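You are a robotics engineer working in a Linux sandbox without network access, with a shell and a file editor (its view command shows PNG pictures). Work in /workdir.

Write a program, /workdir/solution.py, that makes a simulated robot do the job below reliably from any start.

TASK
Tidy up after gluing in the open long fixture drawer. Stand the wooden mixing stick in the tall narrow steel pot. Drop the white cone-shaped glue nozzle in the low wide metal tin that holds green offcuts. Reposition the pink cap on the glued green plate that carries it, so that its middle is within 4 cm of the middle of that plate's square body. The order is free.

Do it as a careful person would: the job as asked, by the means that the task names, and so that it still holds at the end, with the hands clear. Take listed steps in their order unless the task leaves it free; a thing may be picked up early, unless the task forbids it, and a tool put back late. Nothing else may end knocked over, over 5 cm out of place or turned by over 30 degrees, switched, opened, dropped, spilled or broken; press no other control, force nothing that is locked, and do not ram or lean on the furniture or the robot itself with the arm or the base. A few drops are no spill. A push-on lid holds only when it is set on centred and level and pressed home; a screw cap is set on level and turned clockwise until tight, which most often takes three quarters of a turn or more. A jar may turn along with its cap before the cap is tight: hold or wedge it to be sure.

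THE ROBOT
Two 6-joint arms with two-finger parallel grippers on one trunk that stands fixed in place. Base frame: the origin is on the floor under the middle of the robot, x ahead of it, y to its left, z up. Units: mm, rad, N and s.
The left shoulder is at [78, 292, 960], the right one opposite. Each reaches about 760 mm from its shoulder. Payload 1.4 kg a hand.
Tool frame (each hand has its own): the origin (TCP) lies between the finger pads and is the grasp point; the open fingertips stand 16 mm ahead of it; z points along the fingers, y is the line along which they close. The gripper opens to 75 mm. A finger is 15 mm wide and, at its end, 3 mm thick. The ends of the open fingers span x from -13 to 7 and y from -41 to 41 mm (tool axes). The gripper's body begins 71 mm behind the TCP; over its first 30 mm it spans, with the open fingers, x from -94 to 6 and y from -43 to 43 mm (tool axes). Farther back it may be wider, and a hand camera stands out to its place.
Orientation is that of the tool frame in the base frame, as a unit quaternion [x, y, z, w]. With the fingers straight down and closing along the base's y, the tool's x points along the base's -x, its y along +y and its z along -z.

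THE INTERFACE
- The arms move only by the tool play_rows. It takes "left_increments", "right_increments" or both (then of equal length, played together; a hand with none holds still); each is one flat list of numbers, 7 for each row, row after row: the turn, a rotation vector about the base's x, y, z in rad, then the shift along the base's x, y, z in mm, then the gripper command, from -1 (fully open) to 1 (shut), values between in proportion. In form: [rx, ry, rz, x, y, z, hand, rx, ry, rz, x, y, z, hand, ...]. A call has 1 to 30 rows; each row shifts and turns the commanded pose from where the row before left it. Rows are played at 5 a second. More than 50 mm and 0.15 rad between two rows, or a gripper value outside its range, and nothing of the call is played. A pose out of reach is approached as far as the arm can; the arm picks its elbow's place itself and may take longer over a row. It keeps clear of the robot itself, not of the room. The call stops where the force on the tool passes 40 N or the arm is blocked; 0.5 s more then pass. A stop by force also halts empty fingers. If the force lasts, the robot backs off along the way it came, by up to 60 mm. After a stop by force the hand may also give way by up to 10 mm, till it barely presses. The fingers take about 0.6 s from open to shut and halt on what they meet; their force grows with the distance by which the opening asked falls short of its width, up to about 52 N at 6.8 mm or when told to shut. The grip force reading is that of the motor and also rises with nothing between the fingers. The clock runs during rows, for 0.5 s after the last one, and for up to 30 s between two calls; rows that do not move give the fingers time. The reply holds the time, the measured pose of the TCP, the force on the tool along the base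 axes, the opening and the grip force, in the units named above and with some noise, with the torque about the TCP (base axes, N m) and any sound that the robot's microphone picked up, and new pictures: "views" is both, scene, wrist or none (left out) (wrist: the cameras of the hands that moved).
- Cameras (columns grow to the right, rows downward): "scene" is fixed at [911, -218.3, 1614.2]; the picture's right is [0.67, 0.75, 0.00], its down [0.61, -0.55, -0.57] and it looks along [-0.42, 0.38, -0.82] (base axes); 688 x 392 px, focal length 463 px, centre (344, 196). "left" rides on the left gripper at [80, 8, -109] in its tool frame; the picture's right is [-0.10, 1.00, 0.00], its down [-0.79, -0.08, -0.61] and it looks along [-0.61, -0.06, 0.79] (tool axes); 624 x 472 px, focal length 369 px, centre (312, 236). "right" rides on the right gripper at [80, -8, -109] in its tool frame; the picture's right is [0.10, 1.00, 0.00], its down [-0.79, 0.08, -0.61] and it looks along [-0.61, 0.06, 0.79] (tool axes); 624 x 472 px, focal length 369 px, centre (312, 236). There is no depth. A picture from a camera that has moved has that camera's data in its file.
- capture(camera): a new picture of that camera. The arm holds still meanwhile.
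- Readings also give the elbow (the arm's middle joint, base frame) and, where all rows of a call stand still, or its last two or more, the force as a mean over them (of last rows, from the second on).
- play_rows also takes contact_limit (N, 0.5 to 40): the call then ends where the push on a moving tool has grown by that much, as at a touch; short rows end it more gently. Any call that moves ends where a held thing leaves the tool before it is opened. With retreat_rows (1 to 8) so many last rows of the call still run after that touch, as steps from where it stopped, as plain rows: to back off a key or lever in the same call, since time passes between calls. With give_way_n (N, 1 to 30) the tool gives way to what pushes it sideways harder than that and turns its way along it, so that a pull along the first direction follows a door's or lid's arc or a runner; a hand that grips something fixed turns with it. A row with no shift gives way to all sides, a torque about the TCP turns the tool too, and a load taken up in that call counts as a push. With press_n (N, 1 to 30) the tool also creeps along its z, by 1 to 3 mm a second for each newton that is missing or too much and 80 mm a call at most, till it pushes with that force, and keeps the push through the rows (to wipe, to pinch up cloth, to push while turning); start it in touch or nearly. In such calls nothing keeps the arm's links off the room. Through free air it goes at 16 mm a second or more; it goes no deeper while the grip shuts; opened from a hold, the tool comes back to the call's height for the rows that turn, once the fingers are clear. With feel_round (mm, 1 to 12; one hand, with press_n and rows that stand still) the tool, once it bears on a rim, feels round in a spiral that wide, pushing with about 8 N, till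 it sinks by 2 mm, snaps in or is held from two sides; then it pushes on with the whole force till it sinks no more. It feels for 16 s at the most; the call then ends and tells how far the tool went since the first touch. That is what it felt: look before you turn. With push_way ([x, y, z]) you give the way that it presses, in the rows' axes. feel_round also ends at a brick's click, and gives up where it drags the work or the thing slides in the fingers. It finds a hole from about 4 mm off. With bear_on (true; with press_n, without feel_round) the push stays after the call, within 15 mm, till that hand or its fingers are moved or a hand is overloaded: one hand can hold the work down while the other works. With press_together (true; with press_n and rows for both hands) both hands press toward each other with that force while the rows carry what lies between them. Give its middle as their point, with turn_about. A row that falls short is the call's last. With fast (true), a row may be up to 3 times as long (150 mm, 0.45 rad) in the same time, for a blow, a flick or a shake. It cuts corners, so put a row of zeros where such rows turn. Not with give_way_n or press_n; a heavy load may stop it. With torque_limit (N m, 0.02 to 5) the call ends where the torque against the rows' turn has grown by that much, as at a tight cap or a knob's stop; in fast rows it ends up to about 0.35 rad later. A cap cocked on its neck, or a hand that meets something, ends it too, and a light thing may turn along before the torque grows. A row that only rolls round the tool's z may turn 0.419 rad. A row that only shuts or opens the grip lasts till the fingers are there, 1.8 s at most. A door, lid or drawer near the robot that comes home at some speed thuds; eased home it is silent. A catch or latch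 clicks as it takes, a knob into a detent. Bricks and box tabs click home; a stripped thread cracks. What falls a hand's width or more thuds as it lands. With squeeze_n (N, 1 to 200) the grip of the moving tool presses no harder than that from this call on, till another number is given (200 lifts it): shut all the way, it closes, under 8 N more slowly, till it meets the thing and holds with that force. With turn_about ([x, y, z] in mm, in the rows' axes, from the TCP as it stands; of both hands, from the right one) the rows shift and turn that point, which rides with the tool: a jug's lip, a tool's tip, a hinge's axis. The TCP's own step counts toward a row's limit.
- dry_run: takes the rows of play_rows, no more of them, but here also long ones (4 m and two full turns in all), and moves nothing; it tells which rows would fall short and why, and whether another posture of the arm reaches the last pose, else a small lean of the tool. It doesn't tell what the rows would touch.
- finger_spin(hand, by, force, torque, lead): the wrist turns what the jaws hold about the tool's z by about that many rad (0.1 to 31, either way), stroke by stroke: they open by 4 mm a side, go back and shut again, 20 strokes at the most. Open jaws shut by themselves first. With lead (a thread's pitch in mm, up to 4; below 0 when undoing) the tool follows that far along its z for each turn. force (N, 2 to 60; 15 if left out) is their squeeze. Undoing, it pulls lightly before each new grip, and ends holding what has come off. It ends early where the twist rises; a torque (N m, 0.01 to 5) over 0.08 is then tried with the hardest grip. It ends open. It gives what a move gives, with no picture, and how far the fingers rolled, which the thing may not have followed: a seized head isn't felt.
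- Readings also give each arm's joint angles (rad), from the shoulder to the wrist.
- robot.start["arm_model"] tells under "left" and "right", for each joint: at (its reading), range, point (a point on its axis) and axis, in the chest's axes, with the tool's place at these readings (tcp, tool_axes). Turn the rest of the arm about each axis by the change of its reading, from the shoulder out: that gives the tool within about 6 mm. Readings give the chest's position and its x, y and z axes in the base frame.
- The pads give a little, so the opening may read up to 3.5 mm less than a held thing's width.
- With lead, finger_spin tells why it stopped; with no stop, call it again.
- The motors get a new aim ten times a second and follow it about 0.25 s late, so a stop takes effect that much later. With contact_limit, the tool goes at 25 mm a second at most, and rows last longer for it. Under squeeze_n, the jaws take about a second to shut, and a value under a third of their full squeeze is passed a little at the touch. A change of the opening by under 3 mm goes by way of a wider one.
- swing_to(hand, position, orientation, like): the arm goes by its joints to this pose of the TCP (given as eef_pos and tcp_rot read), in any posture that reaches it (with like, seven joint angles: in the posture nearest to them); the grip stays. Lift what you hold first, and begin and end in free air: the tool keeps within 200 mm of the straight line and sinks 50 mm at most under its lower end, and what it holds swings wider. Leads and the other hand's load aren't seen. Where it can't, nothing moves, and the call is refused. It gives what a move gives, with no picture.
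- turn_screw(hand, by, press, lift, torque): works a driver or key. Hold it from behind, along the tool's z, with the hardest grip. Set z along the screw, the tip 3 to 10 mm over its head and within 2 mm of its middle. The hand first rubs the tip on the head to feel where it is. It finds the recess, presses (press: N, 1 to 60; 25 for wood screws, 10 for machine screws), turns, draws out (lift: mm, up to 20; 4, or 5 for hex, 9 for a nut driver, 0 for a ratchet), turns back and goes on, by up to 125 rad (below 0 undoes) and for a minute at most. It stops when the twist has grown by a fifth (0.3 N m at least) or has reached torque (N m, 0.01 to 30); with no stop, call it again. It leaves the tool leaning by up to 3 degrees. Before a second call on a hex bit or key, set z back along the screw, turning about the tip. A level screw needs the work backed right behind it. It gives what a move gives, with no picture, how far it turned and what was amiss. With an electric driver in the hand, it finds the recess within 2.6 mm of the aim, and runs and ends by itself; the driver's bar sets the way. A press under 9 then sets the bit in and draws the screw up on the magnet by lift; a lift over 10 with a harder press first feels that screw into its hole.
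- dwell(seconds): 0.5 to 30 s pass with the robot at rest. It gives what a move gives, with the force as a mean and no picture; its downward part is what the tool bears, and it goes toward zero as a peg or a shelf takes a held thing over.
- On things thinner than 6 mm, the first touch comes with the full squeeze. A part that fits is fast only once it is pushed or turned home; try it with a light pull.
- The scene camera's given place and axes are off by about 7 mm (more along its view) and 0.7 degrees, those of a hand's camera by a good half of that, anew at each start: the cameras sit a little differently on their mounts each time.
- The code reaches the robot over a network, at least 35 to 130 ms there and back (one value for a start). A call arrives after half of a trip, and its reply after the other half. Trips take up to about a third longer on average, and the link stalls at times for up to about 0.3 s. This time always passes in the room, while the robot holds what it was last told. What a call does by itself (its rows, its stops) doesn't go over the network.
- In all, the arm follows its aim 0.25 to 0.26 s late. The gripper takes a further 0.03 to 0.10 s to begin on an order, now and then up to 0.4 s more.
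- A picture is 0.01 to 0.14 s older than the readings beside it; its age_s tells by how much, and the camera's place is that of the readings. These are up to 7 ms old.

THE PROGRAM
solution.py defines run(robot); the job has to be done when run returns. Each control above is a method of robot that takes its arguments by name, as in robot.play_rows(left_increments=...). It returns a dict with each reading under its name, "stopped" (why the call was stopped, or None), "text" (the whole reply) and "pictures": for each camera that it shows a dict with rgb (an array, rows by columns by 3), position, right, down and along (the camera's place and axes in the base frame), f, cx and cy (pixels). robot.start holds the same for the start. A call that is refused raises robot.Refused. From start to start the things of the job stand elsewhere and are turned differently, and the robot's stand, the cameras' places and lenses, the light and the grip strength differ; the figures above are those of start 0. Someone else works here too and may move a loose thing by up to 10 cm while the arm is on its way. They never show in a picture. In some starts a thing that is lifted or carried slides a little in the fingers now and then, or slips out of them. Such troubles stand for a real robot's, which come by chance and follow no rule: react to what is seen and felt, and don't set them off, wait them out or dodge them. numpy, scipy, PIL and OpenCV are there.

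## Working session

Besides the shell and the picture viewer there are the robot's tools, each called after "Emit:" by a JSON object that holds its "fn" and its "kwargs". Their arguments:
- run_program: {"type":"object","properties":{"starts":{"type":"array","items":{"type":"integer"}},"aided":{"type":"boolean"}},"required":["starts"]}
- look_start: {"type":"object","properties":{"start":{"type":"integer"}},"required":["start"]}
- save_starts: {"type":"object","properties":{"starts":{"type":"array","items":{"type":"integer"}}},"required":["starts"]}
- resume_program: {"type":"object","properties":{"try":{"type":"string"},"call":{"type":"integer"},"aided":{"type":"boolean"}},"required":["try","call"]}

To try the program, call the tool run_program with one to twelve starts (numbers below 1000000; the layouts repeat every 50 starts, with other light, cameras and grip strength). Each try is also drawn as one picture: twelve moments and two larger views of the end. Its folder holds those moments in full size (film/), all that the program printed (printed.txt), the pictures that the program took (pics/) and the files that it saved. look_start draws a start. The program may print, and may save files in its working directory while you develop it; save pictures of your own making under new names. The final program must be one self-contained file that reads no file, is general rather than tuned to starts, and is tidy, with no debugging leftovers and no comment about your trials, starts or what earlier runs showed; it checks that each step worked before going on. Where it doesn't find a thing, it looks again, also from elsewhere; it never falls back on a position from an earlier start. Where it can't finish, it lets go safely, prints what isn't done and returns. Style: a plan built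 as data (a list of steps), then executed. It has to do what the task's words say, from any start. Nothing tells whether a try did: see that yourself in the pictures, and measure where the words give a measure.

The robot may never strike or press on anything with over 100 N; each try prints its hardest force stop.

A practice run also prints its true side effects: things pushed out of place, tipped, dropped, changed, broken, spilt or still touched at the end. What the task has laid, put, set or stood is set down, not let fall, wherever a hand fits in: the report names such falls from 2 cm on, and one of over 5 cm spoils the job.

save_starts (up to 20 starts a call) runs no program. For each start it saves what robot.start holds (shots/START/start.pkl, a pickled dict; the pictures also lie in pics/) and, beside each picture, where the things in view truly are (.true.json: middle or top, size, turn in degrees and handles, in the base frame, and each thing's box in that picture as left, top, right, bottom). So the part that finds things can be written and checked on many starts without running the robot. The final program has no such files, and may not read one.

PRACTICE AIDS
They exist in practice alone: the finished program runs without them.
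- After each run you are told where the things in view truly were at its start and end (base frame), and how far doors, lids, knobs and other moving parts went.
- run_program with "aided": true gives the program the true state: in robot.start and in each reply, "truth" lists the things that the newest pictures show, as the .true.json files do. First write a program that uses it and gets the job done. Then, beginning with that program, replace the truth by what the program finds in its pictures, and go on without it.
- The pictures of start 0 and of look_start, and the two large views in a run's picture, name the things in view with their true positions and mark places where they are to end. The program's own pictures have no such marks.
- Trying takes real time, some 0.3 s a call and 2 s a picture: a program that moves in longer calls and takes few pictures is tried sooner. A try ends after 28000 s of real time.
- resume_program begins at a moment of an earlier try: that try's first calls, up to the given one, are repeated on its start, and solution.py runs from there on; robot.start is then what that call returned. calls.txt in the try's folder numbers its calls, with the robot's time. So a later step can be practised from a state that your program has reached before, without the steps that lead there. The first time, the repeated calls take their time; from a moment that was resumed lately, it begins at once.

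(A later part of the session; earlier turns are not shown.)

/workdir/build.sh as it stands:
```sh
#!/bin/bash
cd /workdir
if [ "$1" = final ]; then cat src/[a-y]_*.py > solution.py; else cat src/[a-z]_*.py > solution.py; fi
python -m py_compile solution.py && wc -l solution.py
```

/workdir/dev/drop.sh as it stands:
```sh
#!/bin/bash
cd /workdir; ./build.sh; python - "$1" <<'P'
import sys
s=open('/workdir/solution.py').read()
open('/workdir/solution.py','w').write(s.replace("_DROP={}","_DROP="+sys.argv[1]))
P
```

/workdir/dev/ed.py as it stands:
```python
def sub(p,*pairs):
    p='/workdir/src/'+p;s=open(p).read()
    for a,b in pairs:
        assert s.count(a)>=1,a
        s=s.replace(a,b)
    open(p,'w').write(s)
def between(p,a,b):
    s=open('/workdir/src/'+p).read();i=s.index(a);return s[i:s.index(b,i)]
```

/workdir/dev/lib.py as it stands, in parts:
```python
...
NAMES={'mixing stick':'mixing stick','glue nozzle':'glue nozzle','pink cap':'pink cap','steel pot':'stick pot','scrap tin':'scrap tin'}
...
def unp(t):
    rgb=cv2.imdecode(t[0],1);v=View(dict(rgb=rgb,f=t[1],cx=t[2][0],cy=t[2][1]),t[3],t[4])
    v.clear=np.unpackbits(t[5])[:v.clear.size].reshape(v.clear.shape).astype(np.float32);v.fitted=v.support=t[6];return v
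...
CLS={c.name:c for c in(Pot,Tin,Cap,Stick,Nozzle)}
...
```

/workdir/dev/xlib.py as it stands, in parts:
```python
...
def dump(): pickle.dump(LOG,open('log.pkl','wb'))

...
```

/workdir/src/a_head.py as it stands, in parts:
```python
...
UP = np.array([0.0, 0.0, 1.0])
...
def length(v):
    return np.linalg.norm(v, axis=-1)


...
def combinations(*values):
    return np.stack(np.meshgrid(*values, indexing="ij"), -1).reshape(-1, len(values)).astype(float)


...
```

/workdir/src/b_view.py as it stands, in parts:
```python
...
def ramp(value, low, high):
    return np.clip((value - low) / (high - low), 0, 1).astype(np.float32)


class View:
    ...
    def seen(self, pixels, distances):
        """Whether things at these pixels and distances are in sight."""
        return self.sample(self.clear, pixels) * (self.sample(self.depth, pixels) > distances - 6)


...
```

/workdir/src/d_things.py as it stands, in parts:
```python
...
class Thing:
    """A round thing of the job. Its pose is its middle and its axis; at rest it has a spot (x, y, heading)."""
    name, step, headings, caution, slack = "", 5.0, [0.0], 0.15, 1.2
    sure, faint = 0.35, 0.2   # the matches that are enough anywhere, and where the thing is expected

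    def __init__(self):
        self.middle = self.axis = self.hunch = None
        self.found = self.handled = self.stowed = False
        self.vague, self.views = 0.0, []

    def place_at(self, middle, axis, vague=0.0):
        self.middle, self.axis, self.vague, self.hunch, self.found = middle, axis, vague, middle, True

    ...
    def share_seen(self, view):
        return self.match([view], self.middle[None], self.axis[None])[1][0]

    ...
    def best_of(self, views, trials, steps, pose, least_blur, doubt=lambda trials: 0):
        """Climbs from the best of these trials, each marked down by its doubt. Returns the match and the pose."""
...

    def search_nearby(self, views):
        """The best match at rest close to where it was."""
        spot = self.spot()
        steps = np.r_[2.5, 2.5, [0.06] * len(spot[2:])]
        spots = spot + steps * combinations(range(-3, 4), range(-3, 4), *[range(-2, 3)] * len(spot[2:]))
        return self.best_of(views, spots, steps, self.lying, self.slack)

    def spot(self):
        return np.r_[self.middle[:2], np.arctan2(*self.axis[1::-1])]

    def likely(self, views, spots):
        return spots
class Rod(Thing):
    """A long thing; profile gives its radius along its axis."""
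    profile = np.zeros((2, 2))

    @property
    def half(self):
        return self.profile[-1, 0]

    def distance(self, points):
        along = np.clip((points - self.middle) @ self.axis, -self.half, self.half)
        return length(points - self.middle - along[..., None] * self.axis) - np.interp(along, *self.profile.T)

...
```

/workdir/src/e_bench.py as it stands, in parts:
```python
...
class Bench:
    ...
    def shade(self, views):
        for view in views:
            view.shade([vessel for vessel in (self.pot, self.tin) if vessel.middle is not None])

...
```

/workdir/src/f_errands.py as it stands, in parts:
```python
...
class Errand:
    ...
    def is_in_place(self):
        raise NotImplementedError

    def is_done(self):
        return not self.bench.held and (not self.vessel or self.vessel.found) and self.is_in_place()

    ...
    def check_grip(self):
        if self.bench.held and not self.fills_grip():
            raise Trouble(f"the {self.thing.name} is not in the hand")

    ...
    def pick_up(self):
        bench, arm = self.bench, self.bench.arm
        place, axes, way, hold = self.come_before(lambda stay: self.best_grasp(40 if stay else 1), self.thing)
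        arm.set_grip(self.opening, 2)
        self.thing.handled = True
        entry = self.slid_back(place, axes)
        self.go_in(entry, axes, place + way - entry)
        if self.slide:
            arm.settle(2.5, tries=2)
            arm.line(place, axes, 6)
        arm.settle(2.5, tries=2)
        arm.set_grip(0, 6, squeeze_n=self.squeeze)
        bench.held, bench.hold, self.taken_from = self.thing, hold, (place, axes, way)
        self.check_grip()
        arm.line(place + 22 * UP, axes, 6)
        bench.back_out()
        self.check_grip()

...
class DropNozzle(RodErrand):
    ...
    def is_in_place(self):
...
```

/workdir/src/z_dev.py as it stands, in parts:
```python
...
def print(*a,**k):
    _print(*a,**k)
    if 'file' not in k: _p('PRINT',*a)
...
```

Emit:
{"fn": "run_program", "kwargs": {"starts": [251,253,258,260,263,265,267,271,273,276,281,284], "aided": true}}

```text
start 251: the program ran to its end; ended at 300 s after 107 calls; force stops 0; side effects: none; picture: runs/037_start251/film.png
truly, at the start (base frame, mm): mixing stick middle [588.0, -15.0, 808.0], turned -45.0 degrees; stick pot middle [489.0, 0.0, 797.0], turned -139.0 degrees; glue nozzle middle [551.0, 125.0, 767.0], turned -45.0 degrees; scrap tin middle [734.0, 338.0, 785.0], turned -35.0 degrees; pink cap middle [724.0, 97.0, 815.0], turned -45.0 degrees; glued right-hand green plate middle [689.0, -23.0, 805.0], turned -45.0 degrees
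truly, at the end (base frame, mm): mixing stick middle [488.0, -17.0, 832.0], turned 25.0 degrees; stick pot middle [489.0, 0.0, 797.0], turned -139.0 degrees; glue nozzle middle [735.0, 337.0, 789.0], turned -6.0 degrees; scrap tin middle [734.0, 338.0, 785.0], turned -35.0 degrees; pink cap middle [705.0, 14.0, 815.0], turned -53.0 degrees; glued right-hand green plate middle [690.0, -23.0, 805.0], turned -45.0 degrees; long fixture drawer middle [733.0, 209.0, 752.0], slid to 419.9 (shut 0.0, open 420.0); sprue offcut middle [749.0, 328.0, 779.0], turned -35.0 degrees; glued left-hand green plate middle [984.0, 271.0, 805.0], turned -45.0 degrees
truly, parts that move: long fixture drawer slides from 0 (shut) to 420 (open) mm: 420 at the start, 419.9 to 420 on the way, 419.9 at the end
all done

start 253: the program ran to its end; ended at 339 s after 117 calls; force stops 0; side effects: none; picture: runs/037_start253/film.png
truly, at the start (base frame, mm): mixing stick middle [552.0, -50.0, 808.0], turned -45.0 degrees; stick pot middle [414.0, 21.0, 797.0], turned -16.0 degrees; glue nozzle middle [516.0, 89.0, 767.0], turned -45.0 degrees; scrap tin middle [668.0, 269.0, 785.0], turned -35.0 degrees; pink cap middle [688.0, 61.0, 815.0], turned -45.0 degrees; glued right-hand green plate middle [654.0, -58.0, 805.0], turned -45.0 degrees; short fixture drawer middle [556.0, -568.0, 750.0], slid to 0.0 (shut 0.0, open 420.0); sprue offcut middle [652.0, 262.0, 779.0], turned -35.0 degrees
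truly, at the end (base frame, mm): mixing stick middle [414.0, 21.0, 839.0], turned -22.0 degrees; stick pot middle [414.0, 20.0, 797.0], turned -16.0 degrees; glue nozzle middle [673.0, 268.0, 789.0], turned -20.0 degrees; scrap tin middle [668.0, 269.0, 785.0], turned -35.0 degrees; pink cap middle [684.0, -30.0, 815.0], turned -44.0 degrees; glued right-hand green plate middle [654.0, -58.0, 805.0], turned -45.0 degrees; long fixture drawer middle [697.0, 173.0, 752.0], slid to 420.0 (shut 0.0, open 420.0); sprue offcut middle [652.0, 262.0, 779.0], turned -35.0 degrees; sprue offcut middle [683.0, 259.0, 779.0], turned -35.0 degrees; sprue offcut middle [670.0, 288.0, 779.0], turned -35.0 degrees; glued left-hand green plate middle [948.0, 236.0, 805.0], turned -45.0 degrees; short fixture drawer middle [556.0, -568.0, 750.0], slid to 0.0 (shut 0.0, open 420.0)
truly, parts that move: short fixture drawer slides from 0 (shut) to 420 (open) mm: 0 at the start, 0 to 0 on the way, 0 at the end; long fixture drawer slides from 0 (shut) to 420 (open) mm: 420 at the start, 420 to 420 on the way, 420 at the end
stand the mixing stick in the pot: the mixing stick is not in the hand
all done

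start 258: the program ran to its end; ended at 298 s after 92 calls; force stops 0; side effects: none; picture: runs/037_start258/film.png
truly, at the start (base frame, mm): mixing stick middle [552.0, -50.0, 808.0], turned -45.0 degrees; stick pot middle [449.0, 22.0, 797.0], turned -109.0 degrees; glue nozzle middle [516.0, 89.0, 767.0], turned -45.0 degrees; scrap tin middle [616.0, 181.0, 785.0], turned 58.0 degrees; pink cap middle [688.0, 61.0, 815.0], turned -45.0 degrees; glued right-hand green plate middle [654.0, -58.0, 805.0], turned -45.0 degrees; sprue offcut middle [599.0, 181.0, 779.0], turned 58.0 degrees; sprue offcut middle [625.0, 165.0, 779.0], turned 58.0 degrees; sprue offcut middle [626.0, 196.0, 779.0], turned 58.0 degrees
truly, at the end (base frame, mm): mixing stick middle [432.0, 19.0, 831.0], turned 10.0 degrees; stick pot middle [449.0, 22.0, 797.0], turned -109.0 degrees; glue nozzle middle [612.0, 182.0, 789.0], turned -113.0 degrees; scrap tin middle [616.0, 181.0, 785.0], turned 58.0 degrees; pink cap middle [678.0, -19.0, 815.0], turned -45.0 degrees; glued right-hand green plate middle [654.0, -58.0, 805.0], turned -45.0 degrees; sprue offcut middle [625.0, 165.0, 779.0], turned 58.0 degrees; sprue offcut middle [599.0, 181.0, 779.0], turned 58.0 degrees; sprue offcut middle [626.0, 196.0, 779.0], turned 58.0 degrees; long fixture drawer middle [697.0, 173.0, 752.0], slid to 420.0 (shut 0.0, open 420.0); glued left-hand green plate middle [948.0, 236.0, 805.0], turned -45.0 degrees
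truly, parts that move: long fixture drawer slides from 0 (shut) to 420 (open) mm: 420 at the start, 420 to 420 on the way, 420 at the end
all done

start 260: the program ran to its end; ended at 260 s after 94 calls; force stops 0; side effects: none; picture: runs/037_start260/film.png
truly, at the start (base frame, mm): mixing stick middle [517.0, -15.0, 808.0], turned -45.0 degrees; stick pot middle [416.0, 16.0, 797.0], turned -37.0 degrees; glue nozzle middle [480.0, 125.0, 767.0], turned -45.0 degrees; scrap tin middle [624.0, 260.0, 785.0], turned 175.0 degrees; pink cap middle [653.0, 97.0, 815.0], turned -45.0 degrees; glued right-hand green plate middle [619.0, -23.0, 805.0], turned -45.0 degrees; short fixture drawer middle [520.0, -533.0, 750.0], slid to 0.0 (shut 0.0, open 420.0); rubber stamp middle [194.0, -640.0, 799.0], turned -40.0 degrees; sprue offcut middle [606.0, 262.0, 779.0], turned 175.0 degrees; sprue offcut middle [631.0, 244.0, 779.0], turned 175.0 degrees; sprue offcut middle [634.0, 275.0, 779.0], turned 175.0 degrees; glued left-hand green plate middle [629.0, -606.0, 805.0], turned -45.0 degrees
truly, at the end (base frame, mm): mixing stick middle [419.0, -1.0, 831.0], turned 15.0 degrees; stick pot middle [416.0, 16.0, 797.0], turned -37.0 degrees; glue nozzle middle [620.0, 262.0, 789.0], turned -41.0 degrees; scrap tin middle [624.0, 260.0, 785.0], turned 175.0 degrees; pink cap middle [652.0, 5.0, 815.0], turned -85.0 degrees; glued right-hand green plate middle [619.0, -23.0, 805.0], turned -45.0 degrees; sprue offcut middle [631.0, 244.0, 779.0], turned 175.0 degrees; sprue offcut middle [606.0, 262.0, 779.0], turned 175.0 degrees; long fixture drawer middle [662.0, 209.0, 752.0], slid to 420.0 (shut 0.0, open 420.0); sprue offcut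 middle [634.0, 275.0, 779.0], turned 175.0 degrees; short fixture drawer middle [520.0, -533.0, 750.0], slid to 0.0 (shut 0.0, open 420.0); glued left-hand green plate middle [913.0, 271.0, 805.0], turned -45.0 degrees; rubber stamp middle [194.0, -640.0, 799.0], turned -40.0 degrees; glued left-hand green plate middle [629.0, -606.0, 805.0], turned -45.0 degrees
truly, parts that move: short fixture drawer slides from 0 (shut) to 420 (open) mm: 0 at the start, 0 to 0 on the way, 0 at the end; long fixture drawer slides from 0 (shut) to 420 (open) mm: 420 at the start, 420 to 420 on the way, 420 at the end
all done

start 263: the program ran to its end; ended at 260 s after 87 calls; force stops 0; side effects: none; picture: runs/037_start263/film.png
truly, at the start (base frame, mm): mixing stick middle [482.0, 20.0, 808.0], turned -45.0 degrees; stick pot middle [349.0, 34.0, 797.0], turned -86.0 degrees; glue nozzle middle [445.0, 160.0, 767.0], turned -45.0 degrees; scrap tin middle [559.0, 269.0, 785.0], turned -162.0 degrees; pink cap middle [618.0, 132.0, 815.0], turned -45.0 degrees; glued right-hand green plate middle [583.0, 13.0, 805.0], turned -45.0 degrees; short fixture drawer middle [485.0, -498.0, 750.0], slid to 0.0 (shut 0.0, open 420.0); glued left-hand green plate middle [594.0, -571.0, 805.0], turned -45.0 degrees; sprue offcut middle [542.0, 263.0, 779.0], turned -162.0 degrees; sprue offcut middle [572.0, 257.0, 779.0], turned -162.0 degrees; sprue offcut middle [562.0, 286.0, 779.0], turned -162.0 degrees; long fixture drawer middle [627.0, 244.0, 752.0], slid to 420.0 (shut 0.0, open 420.0)
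truly, at the end (base frame, mm): mixing stick middle [350.0, 35.0, 839.0], turned 111.0 degrees; stick pot middle [349.0, 34.0, 797.0], turned -86.0 degrees; glue nozzle middle [561.0, 267.0, 789.0], turned -36.0 degrees; scrap tin middle [559.0, 269.0, 785.0], turned -162.0 degrees; pink cap middle [619.0, 38.0, 815.0], turned -25.0 degrees; glued right-hand green plate middle [584.0, 13.0, 805.0], turned -45.0 degrees; sprue offcut middle [542.0, 263.0, 779.0], turned -162.0 degrees; sprue offcut middle [572.0, 257.0, 779.0], turned -162.0 degrees; long fixture drawer middle [627.0, 244.0, 752.0], slid to 420.0 (shut 0.0, open 420.0); short fixture drawer middle [485.0, -498.0, 750.0], slid to 0.0 (shut 0.0, open 420.0); glued left-hand green plate middle [594.0, -571.0, 805.0], turned -45.0 degrees; glued left-hand green plate middle [878.0, 307.0, 805.0], turned -45.0 degrees
truly, parts that move: short fixture drawer slides from 0 (shut) to 420 (open) mm: 0 at the start, 0 to 0 on the way, 0 at the end; long fixture drawer slides from 0 (shut) to 420 (open) mm: 420 at the start, 420 to 420 on the way, 420 at the end
all done

start 265: the program ran to its end; ended at 300 s after 98 calls; force stops 0; side effects: none; picture: runs/037_start265/film.png
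truly, at the start (base frame, mm): mixing stick middle [517.0, -15.0, 808.0], turned -45.0 degrees; stick pot middle [396.0, 59.0, 797.0], turned 1.0 degrees; glue nozzle middle [480.0, 125.0, 767.0], turned -45.0 degrees; scrap tin middle [625.0, 289.0, 785.0], turned 129.0 degrees; pink cap middle [653.0, 97.0, 815.0], turned -45.0 degrees; glued right-hand green plate middle [619.0, -23.0, 805.0], turned -45.0 degrees; short fixture drawer middle [520.0, -533.0, 750.0], slid to 0.0 (shut 0.0, open 420.0); sprue offcut middle [614.0, 302.0, 779.0], turned 129.0 degrees; sprue offcut middle [619.0, 272.0, 779.0], turned 129.0 degrees; sprue offcut middle [643.0, 292.0, 779.0], turned 129.0 degrees; long fixture drawer middle [662.0, 209.0, 752.0], slid to 420.0 (shut 0.0, open 420.0); glued left-hand green plate middle [629.0, -606.0, 805.0], turned -45.0 degrees
truly, at the end (base frame, mm): mixing stick middle [395.0, 42.0, 831.0], turned -4.0 degrees; stick pot middle [396.0, 59.0, 797.0], turned 1.0 degrees; glue nozzle middle [624.0, 293.0, 789.0], turned -85.0 degrees; scrap tin middle [625.0, 288.0, 785.0], turned 129.0 degrees; pink cap middle [649.0, 6.0, 815.0], turned -25.0 degrees; glued right-hand green plate middle [620.0, -23.0, 805.0], turned -45.0 degrees; long fixture drawer middle [662.0, 208.0, 752.0], slid to 419.8 (shut 0.0, open 420.0); sprue offcut middle [619.0, 272.0, 779.0], turned 129.0 degrees; sprue offcut middle [614.0, 302.0, 779.0], turned 129.0 degrees; sprue offcut middle [643.0, 291.0, 779.0], turned 129.0 degrees; short fixture drawer middle [520.0, -533.0, 750.0], slid to 0.0 (shut 0.0, open 420.0); glued left-hand green plate middle [913.0, 271.0, 805.0], turned -45.0 degrees; glued left-hand green plate middle [629.0, -606.0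, 805.0], turned -45.0 degrees
truly, parts that move: short fixture drawer slides from 0 (shut) to 420 (open) mm: 0 at the start, 0 to 0 on the way, 0 at the end; long fixture drawer slides from 0 (shut) to 420 (open) mm: 420 at the start, 419.8 to 420 on the way, 419.8 at the end
all done

start 267: the program ran to its end; ended at 397 s after 130 calls; force stops 0; side effects: none; picture: runs/037_start267/film.png
truly, at the start (base frame, mm): mixing stick middle [517.0, 56.0, 808.0], turned -45.0 degrees; stick pot middle [373.0, 100.0, 797.0], turned -118.0 degrees; glue nozzle middle [480.0, 196.0, 767.0], turned -45.0 degrees; scrap tin middle [584.0, 313.0, 785.0], turned 54.0 degrees; pink cap middle [653.0, 167.0, 815.0], turned -45.0 degrees; glued right-hand green plate middle [619.0, 48.0, 805.0], turned -45.0 degrees; short fixture drawer middle [520.0, -462.0, 750.0], slid to 0.0 (shut 0.0, open 420.0); glued left-hand green plate middle [629.0, -535.0, 805.0], turned -45.0 degrees; sprue offcut middle [566.0, 314.0, 779.0], turned 54.0 degrees; sprue offcut middle [592.0, 296.0, 779.0], turned 54.0 degrees; sprue offcut middle [595.0, 327.0, 779.0], turned 54.0 degrees
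truly, at the end (base frame, mm): mixing stick middle [363.0, 86.0, 831.0], turned -40.0 degrees; stick pot middle [374.0, 100.0, 797.0], turned -118.0 degrees; glue nozzle middle [587.0, 308.0, 790.0], turned -46.0 degrees; scrap tin middle [584.0, 312.0, 785.0], turned 54.0 degrees; pink cap middle [654.0, 72.0, 815.0], turned -40.0 degrees; glued right-hand green plate middle [619.0, 48.0, 805.0], turned -45.0 degrees; sprue offcut middle [592.0, 296.0, 779.0], turned 54.0 degrees; sprue offcut middle [566.0, 314.0, 779.0], turned 54.0 degrees; sprue offcut middle [595.0, 327.0, 779.0], turned 56.0 degrees; long fixture drawer middle [662.0, 279.0, 752.0], slid to 419.8 (shut 0.0, open 420.0); short fixture drawer middle [520.0, -462.0, 750.0], slid to 0.0 (shut 0.0, open 420.0); glued left-hand green plate middle [629.0, -535.0, 805.0], turned -45.0 degrees; glued left-hand green plate middle [913.0, 342.0, 805.0], turned -45.0 degrees
truly, parts that move: short fixture drawer slides from 0 (shut) to 420 (open) mm: 0 at the start, 0 to 0 on the way, 0 at the end; long fixture drawer slides from 0 (shut) to 420 (open) mm: 420 at the start, 419.8 to 420 on the way, 419.8 at the end
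stand the mixing stick in the pot: the mixing stick is not in the hand
all done

start 271: the program ran to its end; ended at 312 s after 99 calls; force stops 0; side effects: none; picture: runs/037_start271/film.png
truly, at the start (base frame, mm): mixing stick middle [588.0, -15.0, 808.0], turned -45.0 degrees; stick pot middle [470.0, 14.0, 797.0], turned 103.0 degrees; glue nozzle middle [551.0, 125.0, 767.0], turned -45.0 degrees; scrap tin middle [771.0, 333.0, 785.0], turned 178.0 degrees; pink cap middle [724.0, 97.0, 815.0], turned -45.0 degrees; glued right-hand green plate middle [689.0, -23.0, 805.0], turned -45.0 degrees
truly, at the end (base frame, mm): mixing stick middle [452.0, 17.0, 831.0], turned -6.0 degrees; stick pot middle [470.0, 14.0, 797.0], turned 103.0 degrees; glue nozzle middle [772.0, 331.0, 789.0], turned -69.0 degrees; scrap tin middle [771.0, 333.0, 785.0], turned 178.0 degrees; pink cap middle [712.0, 15.0, 815.0], turned -46.0 degrees; glued right-hand green plate middle [690.0, -23.0, 805.0], turned -45.0 degrees; long fixture drawer middle [733.0, 209.0, 752.0], slid to 420.0 (shut 0.0, open 420.0); sprue offcut middle [780.0, 317.0, 779.0], turned 178.0 degrees; glued left-hand green plate middle [984.0, 272.0, 805.0], turned -45.0 degrees; rubber stamp middle [265.0, -640.0, 799.0], turned -40.0 degrees
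truly, parts that move: long fixture drawer slides from 0 (shut) to 420 (open) mm: 420 at the start, 420 to 420 on the way, 420 at the end
all done

start 273: the program ran to its end; ended at 381 s after 108 calls; force stops 0; side effects: none; picture: runs/037_start273/film.png
truly, at the start (base frame, mm): mixing stick middle [552.0, -50.0, 808.0], turned -45.0 degrees; stick pot middle [386.0, -3.0, 797.0], turned 132.0 degrees; glue nozzle middle [516.0, 89.0, 767.0], turned -45.0 degrees; scrap tin middle [711.0, 301.0, 785.0], turned 40.0 degrees; pink cap middle [688.0, 61.0, 815.0], turned -45.0 degrees; glued right-hand green plate middle [654.0, -58.0, 805.0], turned -45.0 degrees; short fixture drawer middle [556.0, -568.0, 750.0], slid to 0.0 (shut 0.0, open 420.0); rubber stamp middle [230.0, -675.0, 799.0], turned -40.0 degrees
truly, at the end (base frame, mm): mixing stick middle [381.0, -20.0, 831.0], turned -20.0 degrees; stick pot middle [386.0, -3.0, 797.0], turned 132.0 degrees; glue nozzle middle [713.0, 296.0, 789.0], turned -37.0 degrees; scrap tin middle [711.0, 301.0, 785.0], turned 40.0 degrees; pink cap middle [686.0, -31.0, 815.0], turned -39.0 degrees; glued right-hand green plate middle [655.0, -58.0, 805.0], turned -45.0 degrees; long fixture drawer middle [697.0, 173.0, 752.0], slid to 420.0 (shut 0.0, open 420.0); sprue offcut middle [714.0, 283.0, 779.0], turned 40.0 degrees; glued left-hand green plate middle [948.0, 236.0, 805.0], turned -45.0 degrees; short fixture drawer middle [556.0, -568.0, 750.0], slid to 0.0 (shut 0.0, open 420.0); rubber stamp middle [230.0, -675.0, 799.0], turned -40.0 degrees
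truly, parts that move: short fixture drawer slides from 0 (shut) to 420 (open) mm: 0 at the start, 0 to 0 on the way, 0 at the end; long fixture drawer slides from 0 (shut) to 420 (open) mm: 420 at the start, 420 to 420 on the way, 420 at the end
all done

start 276: the program ran to its end; ended at 279 s after 98 calls; force stops 0; side effects: none; picture: runs/037_start276/film.png
truly, at the start (base frame, mm): mixing stick middle [552.0, 20.0, 808.0], turned -45.0 degrees; stick pot middle [394.0, 49.0, 797.0], turned 63.0 degrees; glue nozzle middle [516.0, 160.0, 767.0], turned -45.0 degrees; scrap tin middle [643.0, 278.0, 785.0], turned -149.0 degrees; pink cap middle [688.0, 132.0, 815.0], turned -45.0 degrees; glued right-hand green plate middle [654.0, 13.0, 805.0], turned -45.0 degrees; rubber stamp middle [230.0, -605.0, 799.0], turned -40.0 degrees; short fixture drawer middle [556.0, -498.0, 750.0], slid to 0.0 (shut 0.0, open 420.0); ink pad middle [297.0, -700.0, 768.0], turned -45.0 degrees; sprue offcut middle [627.0, 269.0, 779.0], turned -149.0 degrees; glued left-hand green plate middle [665.0, -571.0, 805.0], turned -45.0 degrees
truly, at the end (base frame, mm): mixing stick middle [383.0, 35.0, 831.0], turned -41.0 degrees; stick pot middle [394.0, 49.0, 797.0], turned 63.0 degrees; glue nozzle middle [642.0, 278.0, 789.0], turned -91.0 degrees; scrap tin middle [643.0, 278.0, 785.0], turned -149.0 degrees; pink cap middle [685.0, 39.0, 815.0], turned -39.0 degrees; glued right-hand green plate middle [655.0, 13.0, 805.0], turned -45.0 degrees; sprue offcut middle [627.0, 269.0, 779.0], turned -149.0 degrees; long fixture drawer middle [697.0, 244.0, 752.0], slid to 419.9 (shut 0.0, open 420.0); rubber stamp middle [230.0, -605.0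, 799.0], turned -40.0 degrees; short fixture drawer middle [556.0, -498.0, 750.0], slid to 0.0 (shut 0.0, open 420.0); glued left-hand green plate middle [948.0, 307.0, 805.0], turned -45.0 degrees; ink pad middle [297.0, -700.0, 768.0], turned -45.0 degrees; glued left-hand green plate middle [665.0, -571.0, 805.0], turned -45.0 degrees
truly, parts that move: short fixture drawer slides from 0 (shut) to 420 (open) mm: 0 at the start, 0 to 0 on the way, 0 at the end; long fixture drawer slides from 0 (shut) to 420 (open) mm: 420 at the start, 419.9 to 420 on the way, 419.9 at the end
all done

start 281: the program ran to its end; ended at 270 s after 94 calls; force stops 0; side effects: none; picture: runs/037_start281/film.png
truly, at the start (base frame, mm): mixing stick middle [482.0, 20.0, 808.0], turned -45.0 degrees; stick pot middle [355.0, 62.0, 797.0], turned -108.0 degrees; glue nozzle middle [445.0, 160.0, 767.0], turned -45.0 degrees; scrap tin middle [525.0, 257.0, 785.0], turned 104.0 degrees; pink cap middle [618.0, 132.0, 815.0], turned -45.0 degrees; glued right-hand green plate middle [583.0, 13.0, 805.0], turned -45.0 degrees; short fixture drawer middle [485.0, -498.0, 750.0], slid to 0.0 (shut 0.0, open 420.0); glued left-hand green plate middle [594.0, -571.0, 805.0], turned -45.0 degrees; sprue offcut middle [513.0, 244.0, 779.0], turned 104.0 degrees; sprue offcut middle [521.0, 274.0, 779.0], turned 104.0 degrees; sprue offcut middle [543.0, 252.0, 779.0], turned 104.0 degrees
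truly, at the end (base frame, mm): mixing stick middle [336.0, 59.0, 837.0], turned -27.0 degrees; stick pot middle [355.0, 62.0, 797.0], turned -108.0 degrees; glue nozzle middle [527.0, 256.0, 789.0], turned -5.0 degrees; scrap tin middle [525.0, 257.0, 785.0], turned 104.0 degrees; pink cap middle [616.0, 40.0, 815.0], turned -37.0 degrees; glued right-hand green plate middle [583.0, 13.0, 805.0], turned -45.0 degrees; sprue offcut middle [513.0, 244.0, 779.0], turned 104.0 degrees; sprue offcut middle [543.0, 252.0, 779.0], turned 104.0 degrees; sprue offcut middle [521.0, 274.0, 779.0], turned 104.0 degrees; long fixture drawer middle [627.0, 244.0, 752.0], slid to 420.0 (shut 0.0, open 420.0); short fixture drawer middle [485.0, -498.0, 750.0], slid to 0.0 (shut 0.0, open 420.0); glued left-hand green plate middle [594.0, -571.0, 805.0], turned -45.0 degrees; glued left-hand green plate middle [878.0, 307.0, 805.0], turned -45.0 degrees
truly, parts that move: short fixture drawer slides from 0 (shut) to 420 (open) mm: 0 at the start, 0 to 0 on the way, 0 at the end; long fixture drawer slides from 0 (shut) to 420 (open) mm: 420 at the start, 420 to 420 on the way, 420 at the end
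all done

start 284: the program ran to its end; ended at 274 s after 89 calls; force stops 0; side effects: none; picture: runs/037_start284/film.png
truly, at the start (base frame, mm): mixing stick middle [552.0, -50.0, 808.0], turned -45.0 degrees; stick pot middle [420.0, -3.0, 797.0], turned -170.0 degrees; glue nozzle middle [516.0, 90.0, 767.0], turned -45.0 degrees; scrap tin middle [607.0, 161.0, 785.0], turned 159.0 degrees; pink cap middle [688.0, 61.0, 815.0], turned -45.0 degrees; glued right-hand green plate middle [654.0, -58.0, 805.0], turned -45.0 degrees; sprue offcut middle [590.0, 168.0, 779.0], turned 159.0 degrees; sprue offcut middle [610.0, 144.0, 779.0], turned 159.0 degrees; sprue offcut middle [620.0, 173.0, 779.0], turned 159.0 degrees
truly, at the end (base frame, mm): mixing stick middle [422.0, -20.0, 831.0], turned 6.0 degrees; stick pot middle [420.0, -3.0, 797.0], turned -170.0 degrees; glue nozzle middle [604.0, 164.0, 789.0], turned -73.0 degrees; scrap tin middle [607.0, 161.0, 785.0], turned 159.0 degrees; pink cap middle [689.0, -32.0, 815.0], turned -69.0 degrees; glued right-hand green plate middle [654.0, -58.0, 805.0], turned -45.0 degrees; sprue offcut middle [610.0, 144.0, 779.0], turned 159.0 degrees; sprue offcut middle [590.0, 168.0, 779.0], turned 159.0 degrees; sprue offcut middle [621.0, 173.0, 779.0], turned 159.0 degrees; long fixture drawer middle [697.0, 173.0, 752.0], slid to 420.0 (shut 0.0, open 420.0); glued left-hand green plate middle [948.0, 237.0, 805.0], turned -45.0 degrees; rubber stamp middle [230.0, -675.0, 799.0], turned -40.0 degrees
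truly, parts that move: long fixture drawer slides from 0 (shut) to 420 (open) mm: 420 at the start, 420 to 420 on the way, 420 at the end
all done
```

```bash
cd /workdir; cat dev/sum.sh; dev/sum.sh 037 170 | head -90; cat dev/lg.sh
```

```text
#!/bin/bash
# sum.sh NNN : notable lines of each try
for d in /workdir/runs/$1_*; do echo "== $(basename $d) looks $(grep -c ' look ' $d/dev.txt)"; grep -E "PRINT|REPLY|MISSING|TRUE|Error" $d/dev.txt | grep -v "all done" | tr -s ' ' | cut -c1-${2:-150}; done
== 037_start251 looks 18
[ 56 194] TRUE moved pink cap [-60.1 70.4 815. ] -> [-56.6 68.3 815. ] [0. 0. 1.]
[ 88 254] TRUE moved mixing stick [ -77.1 -104.9 808. ] -> [ -74.3 -104.9 809. ] [-0. -1. 0.]
== 037_start253 looks 23
[ 62 199] TRUE moved mixing stick [ -77.8 -105.1 808. ] -> [-71.4 -36.6 807. ] [-0. -1. 0.]
[ 71 215] PRINT stand the mixing stick in the pot: the mixing stick is not in the hand
[100 296] TRUE moved mixing stick [-72.1 -35.9 807. ] -> [-67.9 -35.9 808. ] [-0. -1. 0.]
== 037_start258 looks 16
== 037_start260 looks 15
[ 50 159] TRUE moved pink cap [-60.3 70.2 815. ] -> [-56.8 69.5 815. ] [0. 0. 1.]
[ 77 214] TRUE moved mixing stick [ -77.3 -105.1 808. ] -> [ -72.3 -104.4 809. ] [-0. -1. 0.]
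== 037_start263 looks 16
== 037_start265 looks 18
[ 52 193] TRUE moved pink cap [-60.3 70.2 815. ] -> [-57.5 73. 815. ] [0. 0. 1.]
[ 65 216] TRUE moved pink cap [ 1.2 5.9 815. ] -> [ 0.5 2.3 815. ] [0. 0. 1.]
== 037_start267 looks 29
[ 57 206] TRUE moved pink cap [-59.8 69.7 815. ] -> [-58.4 72.5 815. ] [0. 0. 1.]
[ 83 262] PRINT stand the mixing stick in the pot: the mixing stick is not in the hand
== 037_start271 looks 19
[ 36 157] TRUE moved glue nozzle [-202.2 -32.1 767. ] -> [-198.7 -32.8 767. ] [ 0.1 -1. -0.1]
[ 92 295] TRUE moved mixing stick [-194.5 -178.5 837. ] -> [-195.9 -178.5 831. ] [ 0.3 -0.4 0.9]
== 037_start273 looks 21
[ 59 278] TRUE moved pink cap [-60.1 69.5 815. ] -> [-57.3 66.7 815. ] [0. 0. 1.]
== 037_start276 looks 18
[ 32 131] TRUE moved glue nozzle [-201.7 -32.1 767. ] -> [-204.6 -34.9 769. ] [ 0.1 -1. -0.1]
[ 55 183] TRUE moved pink cap [-60.3 69.7 815. ] -> [-57.5 74. 815. ] [0. 0. 1.]
[ 67 203] TRUE moved pink cap [ 2.6 5.4 815. ] -> [ 3.3 1.8 815. ] [0. 0. 1.]
[ 82 238] TRUE moved mixing stick [ -77.3 -105.6 808. ] -> [ -78.7 -104.2 811. ] [-0. -1. 0.]
== 037_start281 looks 16
== 037_start284 looks 16
[ 22 115] TRUE moved glue nozzle [-202.2 -31.6 767. ] -> [-205.1 -34.4 767. ] [-0. -1. -0.1]
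[ 74 231] TRUE moved mixing stick [ -77.8 -105.1 808. ] -> [ -72.8 -104.4 809. ] [-0. -1. 0.]
#!/bin/bash
# lg.sh run [from [to]] : lines of calls from..to
awk -v a=${2:-0} -v b=${3:-9999} '{n=substr($0,2,3)+0; if(n>=a&&n<=b) print}' /workdir/runs/$1/dev.txt | tr -s ' ' | sed 's/ [0-9.]*s$//; s/^\[ *\([0-9]*\) [0-9]*\]/\1/' | cut -c1-${4:-160}
```

```bash
cd /workdir; dev/lg.sh 037_start253 58 101 170; echo; dev/lg.sh 037_start267 68 112 170
```

```text
58 grip 0 -> 0.0
61 look 10 sup 56 fits 11 [-37 -10 899]
61 search_over pink cap 2 0.87 err [0.5 1.3 0. ] 0deg
61 grasp [ -82. -143.5 817.7] z [0.42, 0.0, -0.91] y [0.91, 0.0, 0.42] hold [40. 0. 11.3] gap 5 room 38
62 TRUE moved mixing stick [ -77.8 -105.1 808. ] -> [-71.4 -36.6 807. ] [-0. -1. 0.]
63 look 11 sup 41 fits 12 [ -94 -144 883]
63 search_nearby pink cap 2 0.36 err [0.4 1. 0. ] 0deg
63 search_nearby mixing stick 2 0.29 err [ -1.5 -62.3 0.5] 2deg
63 grasp [ -82. -143.5 817.7] z [0.42, 0.0, -0.91] y [0.91, 0.0, 0.42] hold [40. 0. 11.3] gap 5 room 39
68 miss [-0. 0.2 0.9 -0.3 -0.5 0.3] [-3.7 -1. -6.8]
71 grip 0 -> 0.1
71 PRINT stand the mixing stick in the pot: the mixing stick is not in the hand
73 miss [ 0. -0.5 -0.9 -0.2 0.6 -0.3] [ 5.4 1.4 10.5]
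78 look 12 sup 48 fits 13 [-211 -161 921]
78 search_nearby pink cap 2 0.37 err [1. 0.3 0. ] 0deg
78 is_in_vessel mixing stick 2 0.11 err [-146.1 -95.3 24. ] 75deg
80 look 13 sup 81 fits 14 [-218 -165 908]
80 search_nearby pink cap 2 0.38 err [1.3 0.1 0. ] 0deg
80 is_in_vessel mixing stick 3 0.06 err [-145.8 -125.1 28.5] 88deg
82 look 14 sup 63 fits 15 [-219 -128 993]
82 is_in_vessel mixing stick 4 0.06 err [-143.9 -128.3 29.9] 86deg
85 look 15 sup 79 fits 16 [-94 -79 868]
85 search_over steel pot 2 0.58 err [2.2 1.8 0.5] 0deg
85 search_over mixing stick 2 0.83 err [1. 2. 0.5] 1deg
87 look 16 sup 59 fits 17 [-230 -160 929]
87 search_over steel pot 3 0.65 err [0.3 0. 0.5] 0deg
87 search_over mixing stick 3 0.83 err [0.9 1.8 0.5] 1deg
89 look 17 sup 165 fits 18 [-169 -87 897]
89 search_over steel pot 4 0.59 err [-1.1 0.9 0.5] 0deg
89 grasp [-77.9 -80.5 819. ] z [0.41, 0.33, -0.85] y [-0.91, 0.02, -0.42] hold [-39.4 0. 27.9] gap 6 room 32
91 look 18 sup 165 fits 19 [-88 -91 881]
91 search_nearby steel pot 2 0.05 err [13.6 -5.3 0.5] 0deg
91 grasp [-78.3 -81. 819. ] z [0.4, 0.33, -0.85] y [-0.91, 0.02, -0.42] hold [-39.4 0. 27.9] gap 6 room 34
97 miss [-0.1 0.4 -0.1 -0.2 0. -0.2] [-0.2 1.3 -3.2]
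100 TRUE moved mixing stick [-72.1 -35.9 807. ] -> [-67.9 -35.9 808. ] [-0. -1. 0.]
100 grip 0 -> 6.7
101 miss [ 0.1 -0.6 -0.8 0.3 0.2 0.2] [ 3.8 0.7 10.4]

70 grip 0 -> 0.1
74 look 16 sup 65 fits 17 [-38 5 900]
74 search_over pink cap 2 0.87 err [ 1.1 -0.2 0. ] 0deg
74 grasp [ -77.8 -149.3 818.4] z [0.08, 0.34, -0.94] y [-1.0, -0.0, -0.09] hold [-40.1 0. 26.3] gap 10 room 45
77 look 17 sup 151 fits 18 [ -81 -157 884]
77 grasp [ -77.6 -152.3 818.4] z [0.08, 0.34, -0.94] y [-1.0, 0.0, -0.09] hold [-40.1 -0. 26.3] gap 10 room 47
82 miss [ 0.1 0.2 0. -0.3 0.1 0.4] [ 1.3 -0.4 -1.3]
83 grip 0 -> 14.0
83 PRINT stand the mixing stick in the pot: the mixing stick is not in the hand
88 look 18 sup 35 fits 19 [-194 -137 916]
88 is_in_vessel mixing stick 2 0.01 err [-149.5 -59. 20. ] 77deg
90 look 19 sup 55 fits 20 [-211 -171 912]
90 is_in_vessel mixing stick 3 0.15 err [-144.6 -60.7 29.6] 74deg
92 look 20 sup 48 fits 21 [-198 -136 924]
92 is_in_vessel mixing stick 4 0.13 err [-139. -61.8 29.5] 73deg
95 look 21 sup 57 fits 22 [ -50 -139 875]
95 search_over steel pot 2 0.64 err [0.9 3.8 0.5] 0deg
95 search_over mixing stick 2 0.68 err [ 1.6 2.6 -0.5] 0deg
98 look 22 sup 53 fits 23 [-183 -106 888]
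98 search_over steel pot 3 0.65 err [-0.3 1. 0.5] 0deg
98 search_over mixing stick 3 0.73 err [ 0.6 0.6 -0.5] 1deg
100 look 23 sup 97 fits 24 [-134 -115 865]
100 search_over steel pot 4 0.65 err [-0.3 1.1 0.5] 0deg
100 search_over mixing stick 4 0.82 err [-0.3 1.7 -0.5] 0deg
102 look 24 sup 115 fits 25 [-205 -155 936]
102 search_over steel pot 5 0.63 err [-0.6 1.7 0.5] 0deg
102 grasp [ -85.5 -150.1 818.4] z [0.13, 0.33, -0.94] y [-0.99, 0.13, -0.09] hold [-40.1 0. 26.3] gap 10 room 59
104 look 25 sup 168 fits 26 [ -88 -164 881]
104 grasp [ -85.1 -155. 818.4] z [0.12, 0.33, -0.94] y [-0.99, 0.12, -0.09] hold [-40.1 0. 26.3] gap 10 room 59
110 miss [-0.1 0.2 0.1 -0.2 -0.1 -0.2] [-0.8 0.6 -2.4]
112 grip 0 -> 6.6
```

```bash
cd /workdir; export OMP_NUM_THREADS=1 OPENBLAS_NUM_THREADS=1; python - <<'E'
import sys;sys.path.insert(0,'dev')
from ed import *
sub('d_things.py',(between('d_things.py',"    def search_nearby","    def spot(self):\n        return np.r_[self.middle"),
'''    def search_nearby(self, views):
        """The best match at rest close to where it was, or pushed along its length, where it would still match in part."""
        spot = self.spot()
        steps = np.r_[2.5, 2.5, [0.06] * len(spot[2:])]
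        trials = combinations(self.pushes, range(-3, 4), range(-3, 4), *[range(-2, 3)] * len(spot[2:]))
        spots = spot + steps * trials[:, 1:]
        spots[:, :2] += trials[:, :1] * self.axis[:2]
        return self.best_of(views, spots, steps, self.lying, self.slack,
                            lambda spots: 0.15 * ramp(length((spots - spot)[:, :2]), 10, 60))

'''),
('''    name, step, headings, caution, slack = "", 5.0, [0.0], 0.15, 1.2''','''    name, step, headings, pushes, caution, slack = "", 5.0, [0.0], [0.0], 0.15, 1.2'''),
('''    profile = np.zeros((2, 2))
''','''    profile, pushes = np.zeros((2, 2)), range(-90, 91, 15)
'''))
sub('f_errands.py',('''        bench.held, bench.hold, self.taken_from = self.thing, hold, (place, axes, way)
        self.check_grip()
''','''        bench.held, bench.hold = self.thing, hold
        self.check_grip()
        self.taken_from = place, axes, way
'''),
('''        return not self.bench.held and (not self.vessel or self.vessel.found) and self.is_in_place()''',
'''        return self.taken_from and not self.bench.held and (not self.vessel or self.vessel.found) and self.is_in_place()'''))
E
cat > dev/w2.py <<'E'
from lib import *
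import time
res=[]
runs=sorted(glob.glob('/workdir/runs/03[47]_start*'))[int(sys.argv[1])::2]
for d in runs:
    L=pickle.load(open(d+'/log.pkl','rb'))
    for i,e in enumerate(L):
        if i<3: continue
        views=None
        for n in ('mixing stick','glue nozzle'):
            m,a,stowed=e['est'][n]
            if m is None or stowed or e['held']==n or NAMES[n] not in e['truth']: continue
            tm=e['truth'][NAMES[n]][0]
            if views is None:
                views=[unp(v) for v in e['views']];ves=[]
                for k in ('steel pot','scrap tin'):
                    if e['est'][k][0] is not None: t=CLS[k]();t.place_at(e['est'][k][0],UP);ves.append(t)
                for v in views: v.shade(ves)
            th=CLS[n]();th.place_at(m,a);seen=[th.share_seen(v) for v in views]
            if max(seen)<0.3: continue
            th.pushes=[0.];r0=th.search_nearby(views);del th.pushes;t=time.process_time();r1=th.search_nearby(views);t=time.process_time()-t
            out=[]
            for sh in (-60,-25,25,60):
                if seen[0]>.5 and i%3==0:
                    th.place_at(m+sh*a*[1,1,0],a);r=th.search_nearby(views);out.append((sh,r[0],length(r[1]-tm),th.share_seen(views[0])))
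            res.append((d[-12:],i,n,seen,length(m-tm),r0[0],length(r0[1]-tm),r1[0],length(r1[1]-tm),t,out))
pickle.dump(res,open('/tmp/w2_%s.pkl'%sys.argv[1],'wb'))
E
cd dev; time (python w2.py 0 & python w2.py 1; wait); python - <<'E'
import pickle,numpy as np
R=pickle.load(open('/tmp/w2_0.pkl','rb'))+pickle.load(open('/tmp/w2_1.pkl','rb'))
print(len(R),np.mean([r[9] for r in R]))
for r in R:
    if abs(r[8]-r[6])>3 or abs(r[7]-r[5])>.06: print(r[0],r[1],r[2][-5:],np.round(r[3],1),'was %.0f old %.2f %.0f new %.2f %.0f'%r[4:9])
for n in('mixing stick','glue nozzle'):
  for sh in(-60,-25,25,60):
    o=np.array([x for r in R if r[2]==n and r[4]<6 for x in r[10] if x[0]==sh]);print(n,sh,len(o),'right %.2f'%np.mean(o[:,2]<8),'match',np.round(np.percentile(o[:,1],[10,50]),2))
E
```

```text
401 0.16365279251122197
034_start200 3 stick [0.  0.4] was 16 old 0.27 3 new 0.35 2
034_start211 3 ozzle [1.  0.9] was 1 old 0.21 2 new 0.22 10
037_start251 5 ozzle [0. 1.] was 1 old 0.03 1 new 0.04 12
037_start267 5 ozzle [0.5 1. ] was 2 old 0.22 1 new 0.23 5
034_start214 8 ozzle [0.9 1. ] was 12 old 0.26 2 new 0.34 3
034_start214 19 stick [0. 1.] was 19 old 0.19 4 new 0.14 11
034_start214 21 stick [0.  0.5] was 19 old 0.23 7 new 0.16 9
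034_start214 24 stick [0.  0.8] was 19 old 0.20 4 new 0.16 12
034_start214 25 stick [0.2 1. ] was 19 old 0.16 7 new 0.10 11
034_start214 28 stick [0.9 1. ] was 19 old 0.15 8 new 0.26 46
037_start253 11 stick [0.6 1. ] was 67 old 0.29 62 new 0.51 3
037_start253 15 stick [1. 1.] was 68 old 0.44 55 new 0.65 2
mixing stick -60 20 right 0.95 match [0.52 0.6 ]
mixing stick -25 20 right 0.95 match [0.63 0.7 ]
mixing stick 25 20 right 0.95 match [0.63 0.7 ]
mixing stick 60 20 right 0.95 match [0.53 0.6 ]
glue nozzle -60 24 right 0.75 match [0.01 0.18]
glue nozzle -25 24 right 1.00 match [0.15 0.28]
glue nozzle 25 24 right 0.88 match [0.15 0.28]
glue nozzle 60 24 right 0.75 match [0.01 0.18]
real	2m47.207s
user	4m49.753s
sys	0m12.138s
```

```bash
cd /workdir; dev/drop.sh "{'glue nozzle':(6,30),'mixing stick':(8,30)}"; grep -n "_FORCE=\|_DROP=" solution.py
```

```text
1569 solution.py
1503:_DROP={'glue nozzle':(6,30),'mixing stick':(8,30)}
1546:_FORCE={}
```

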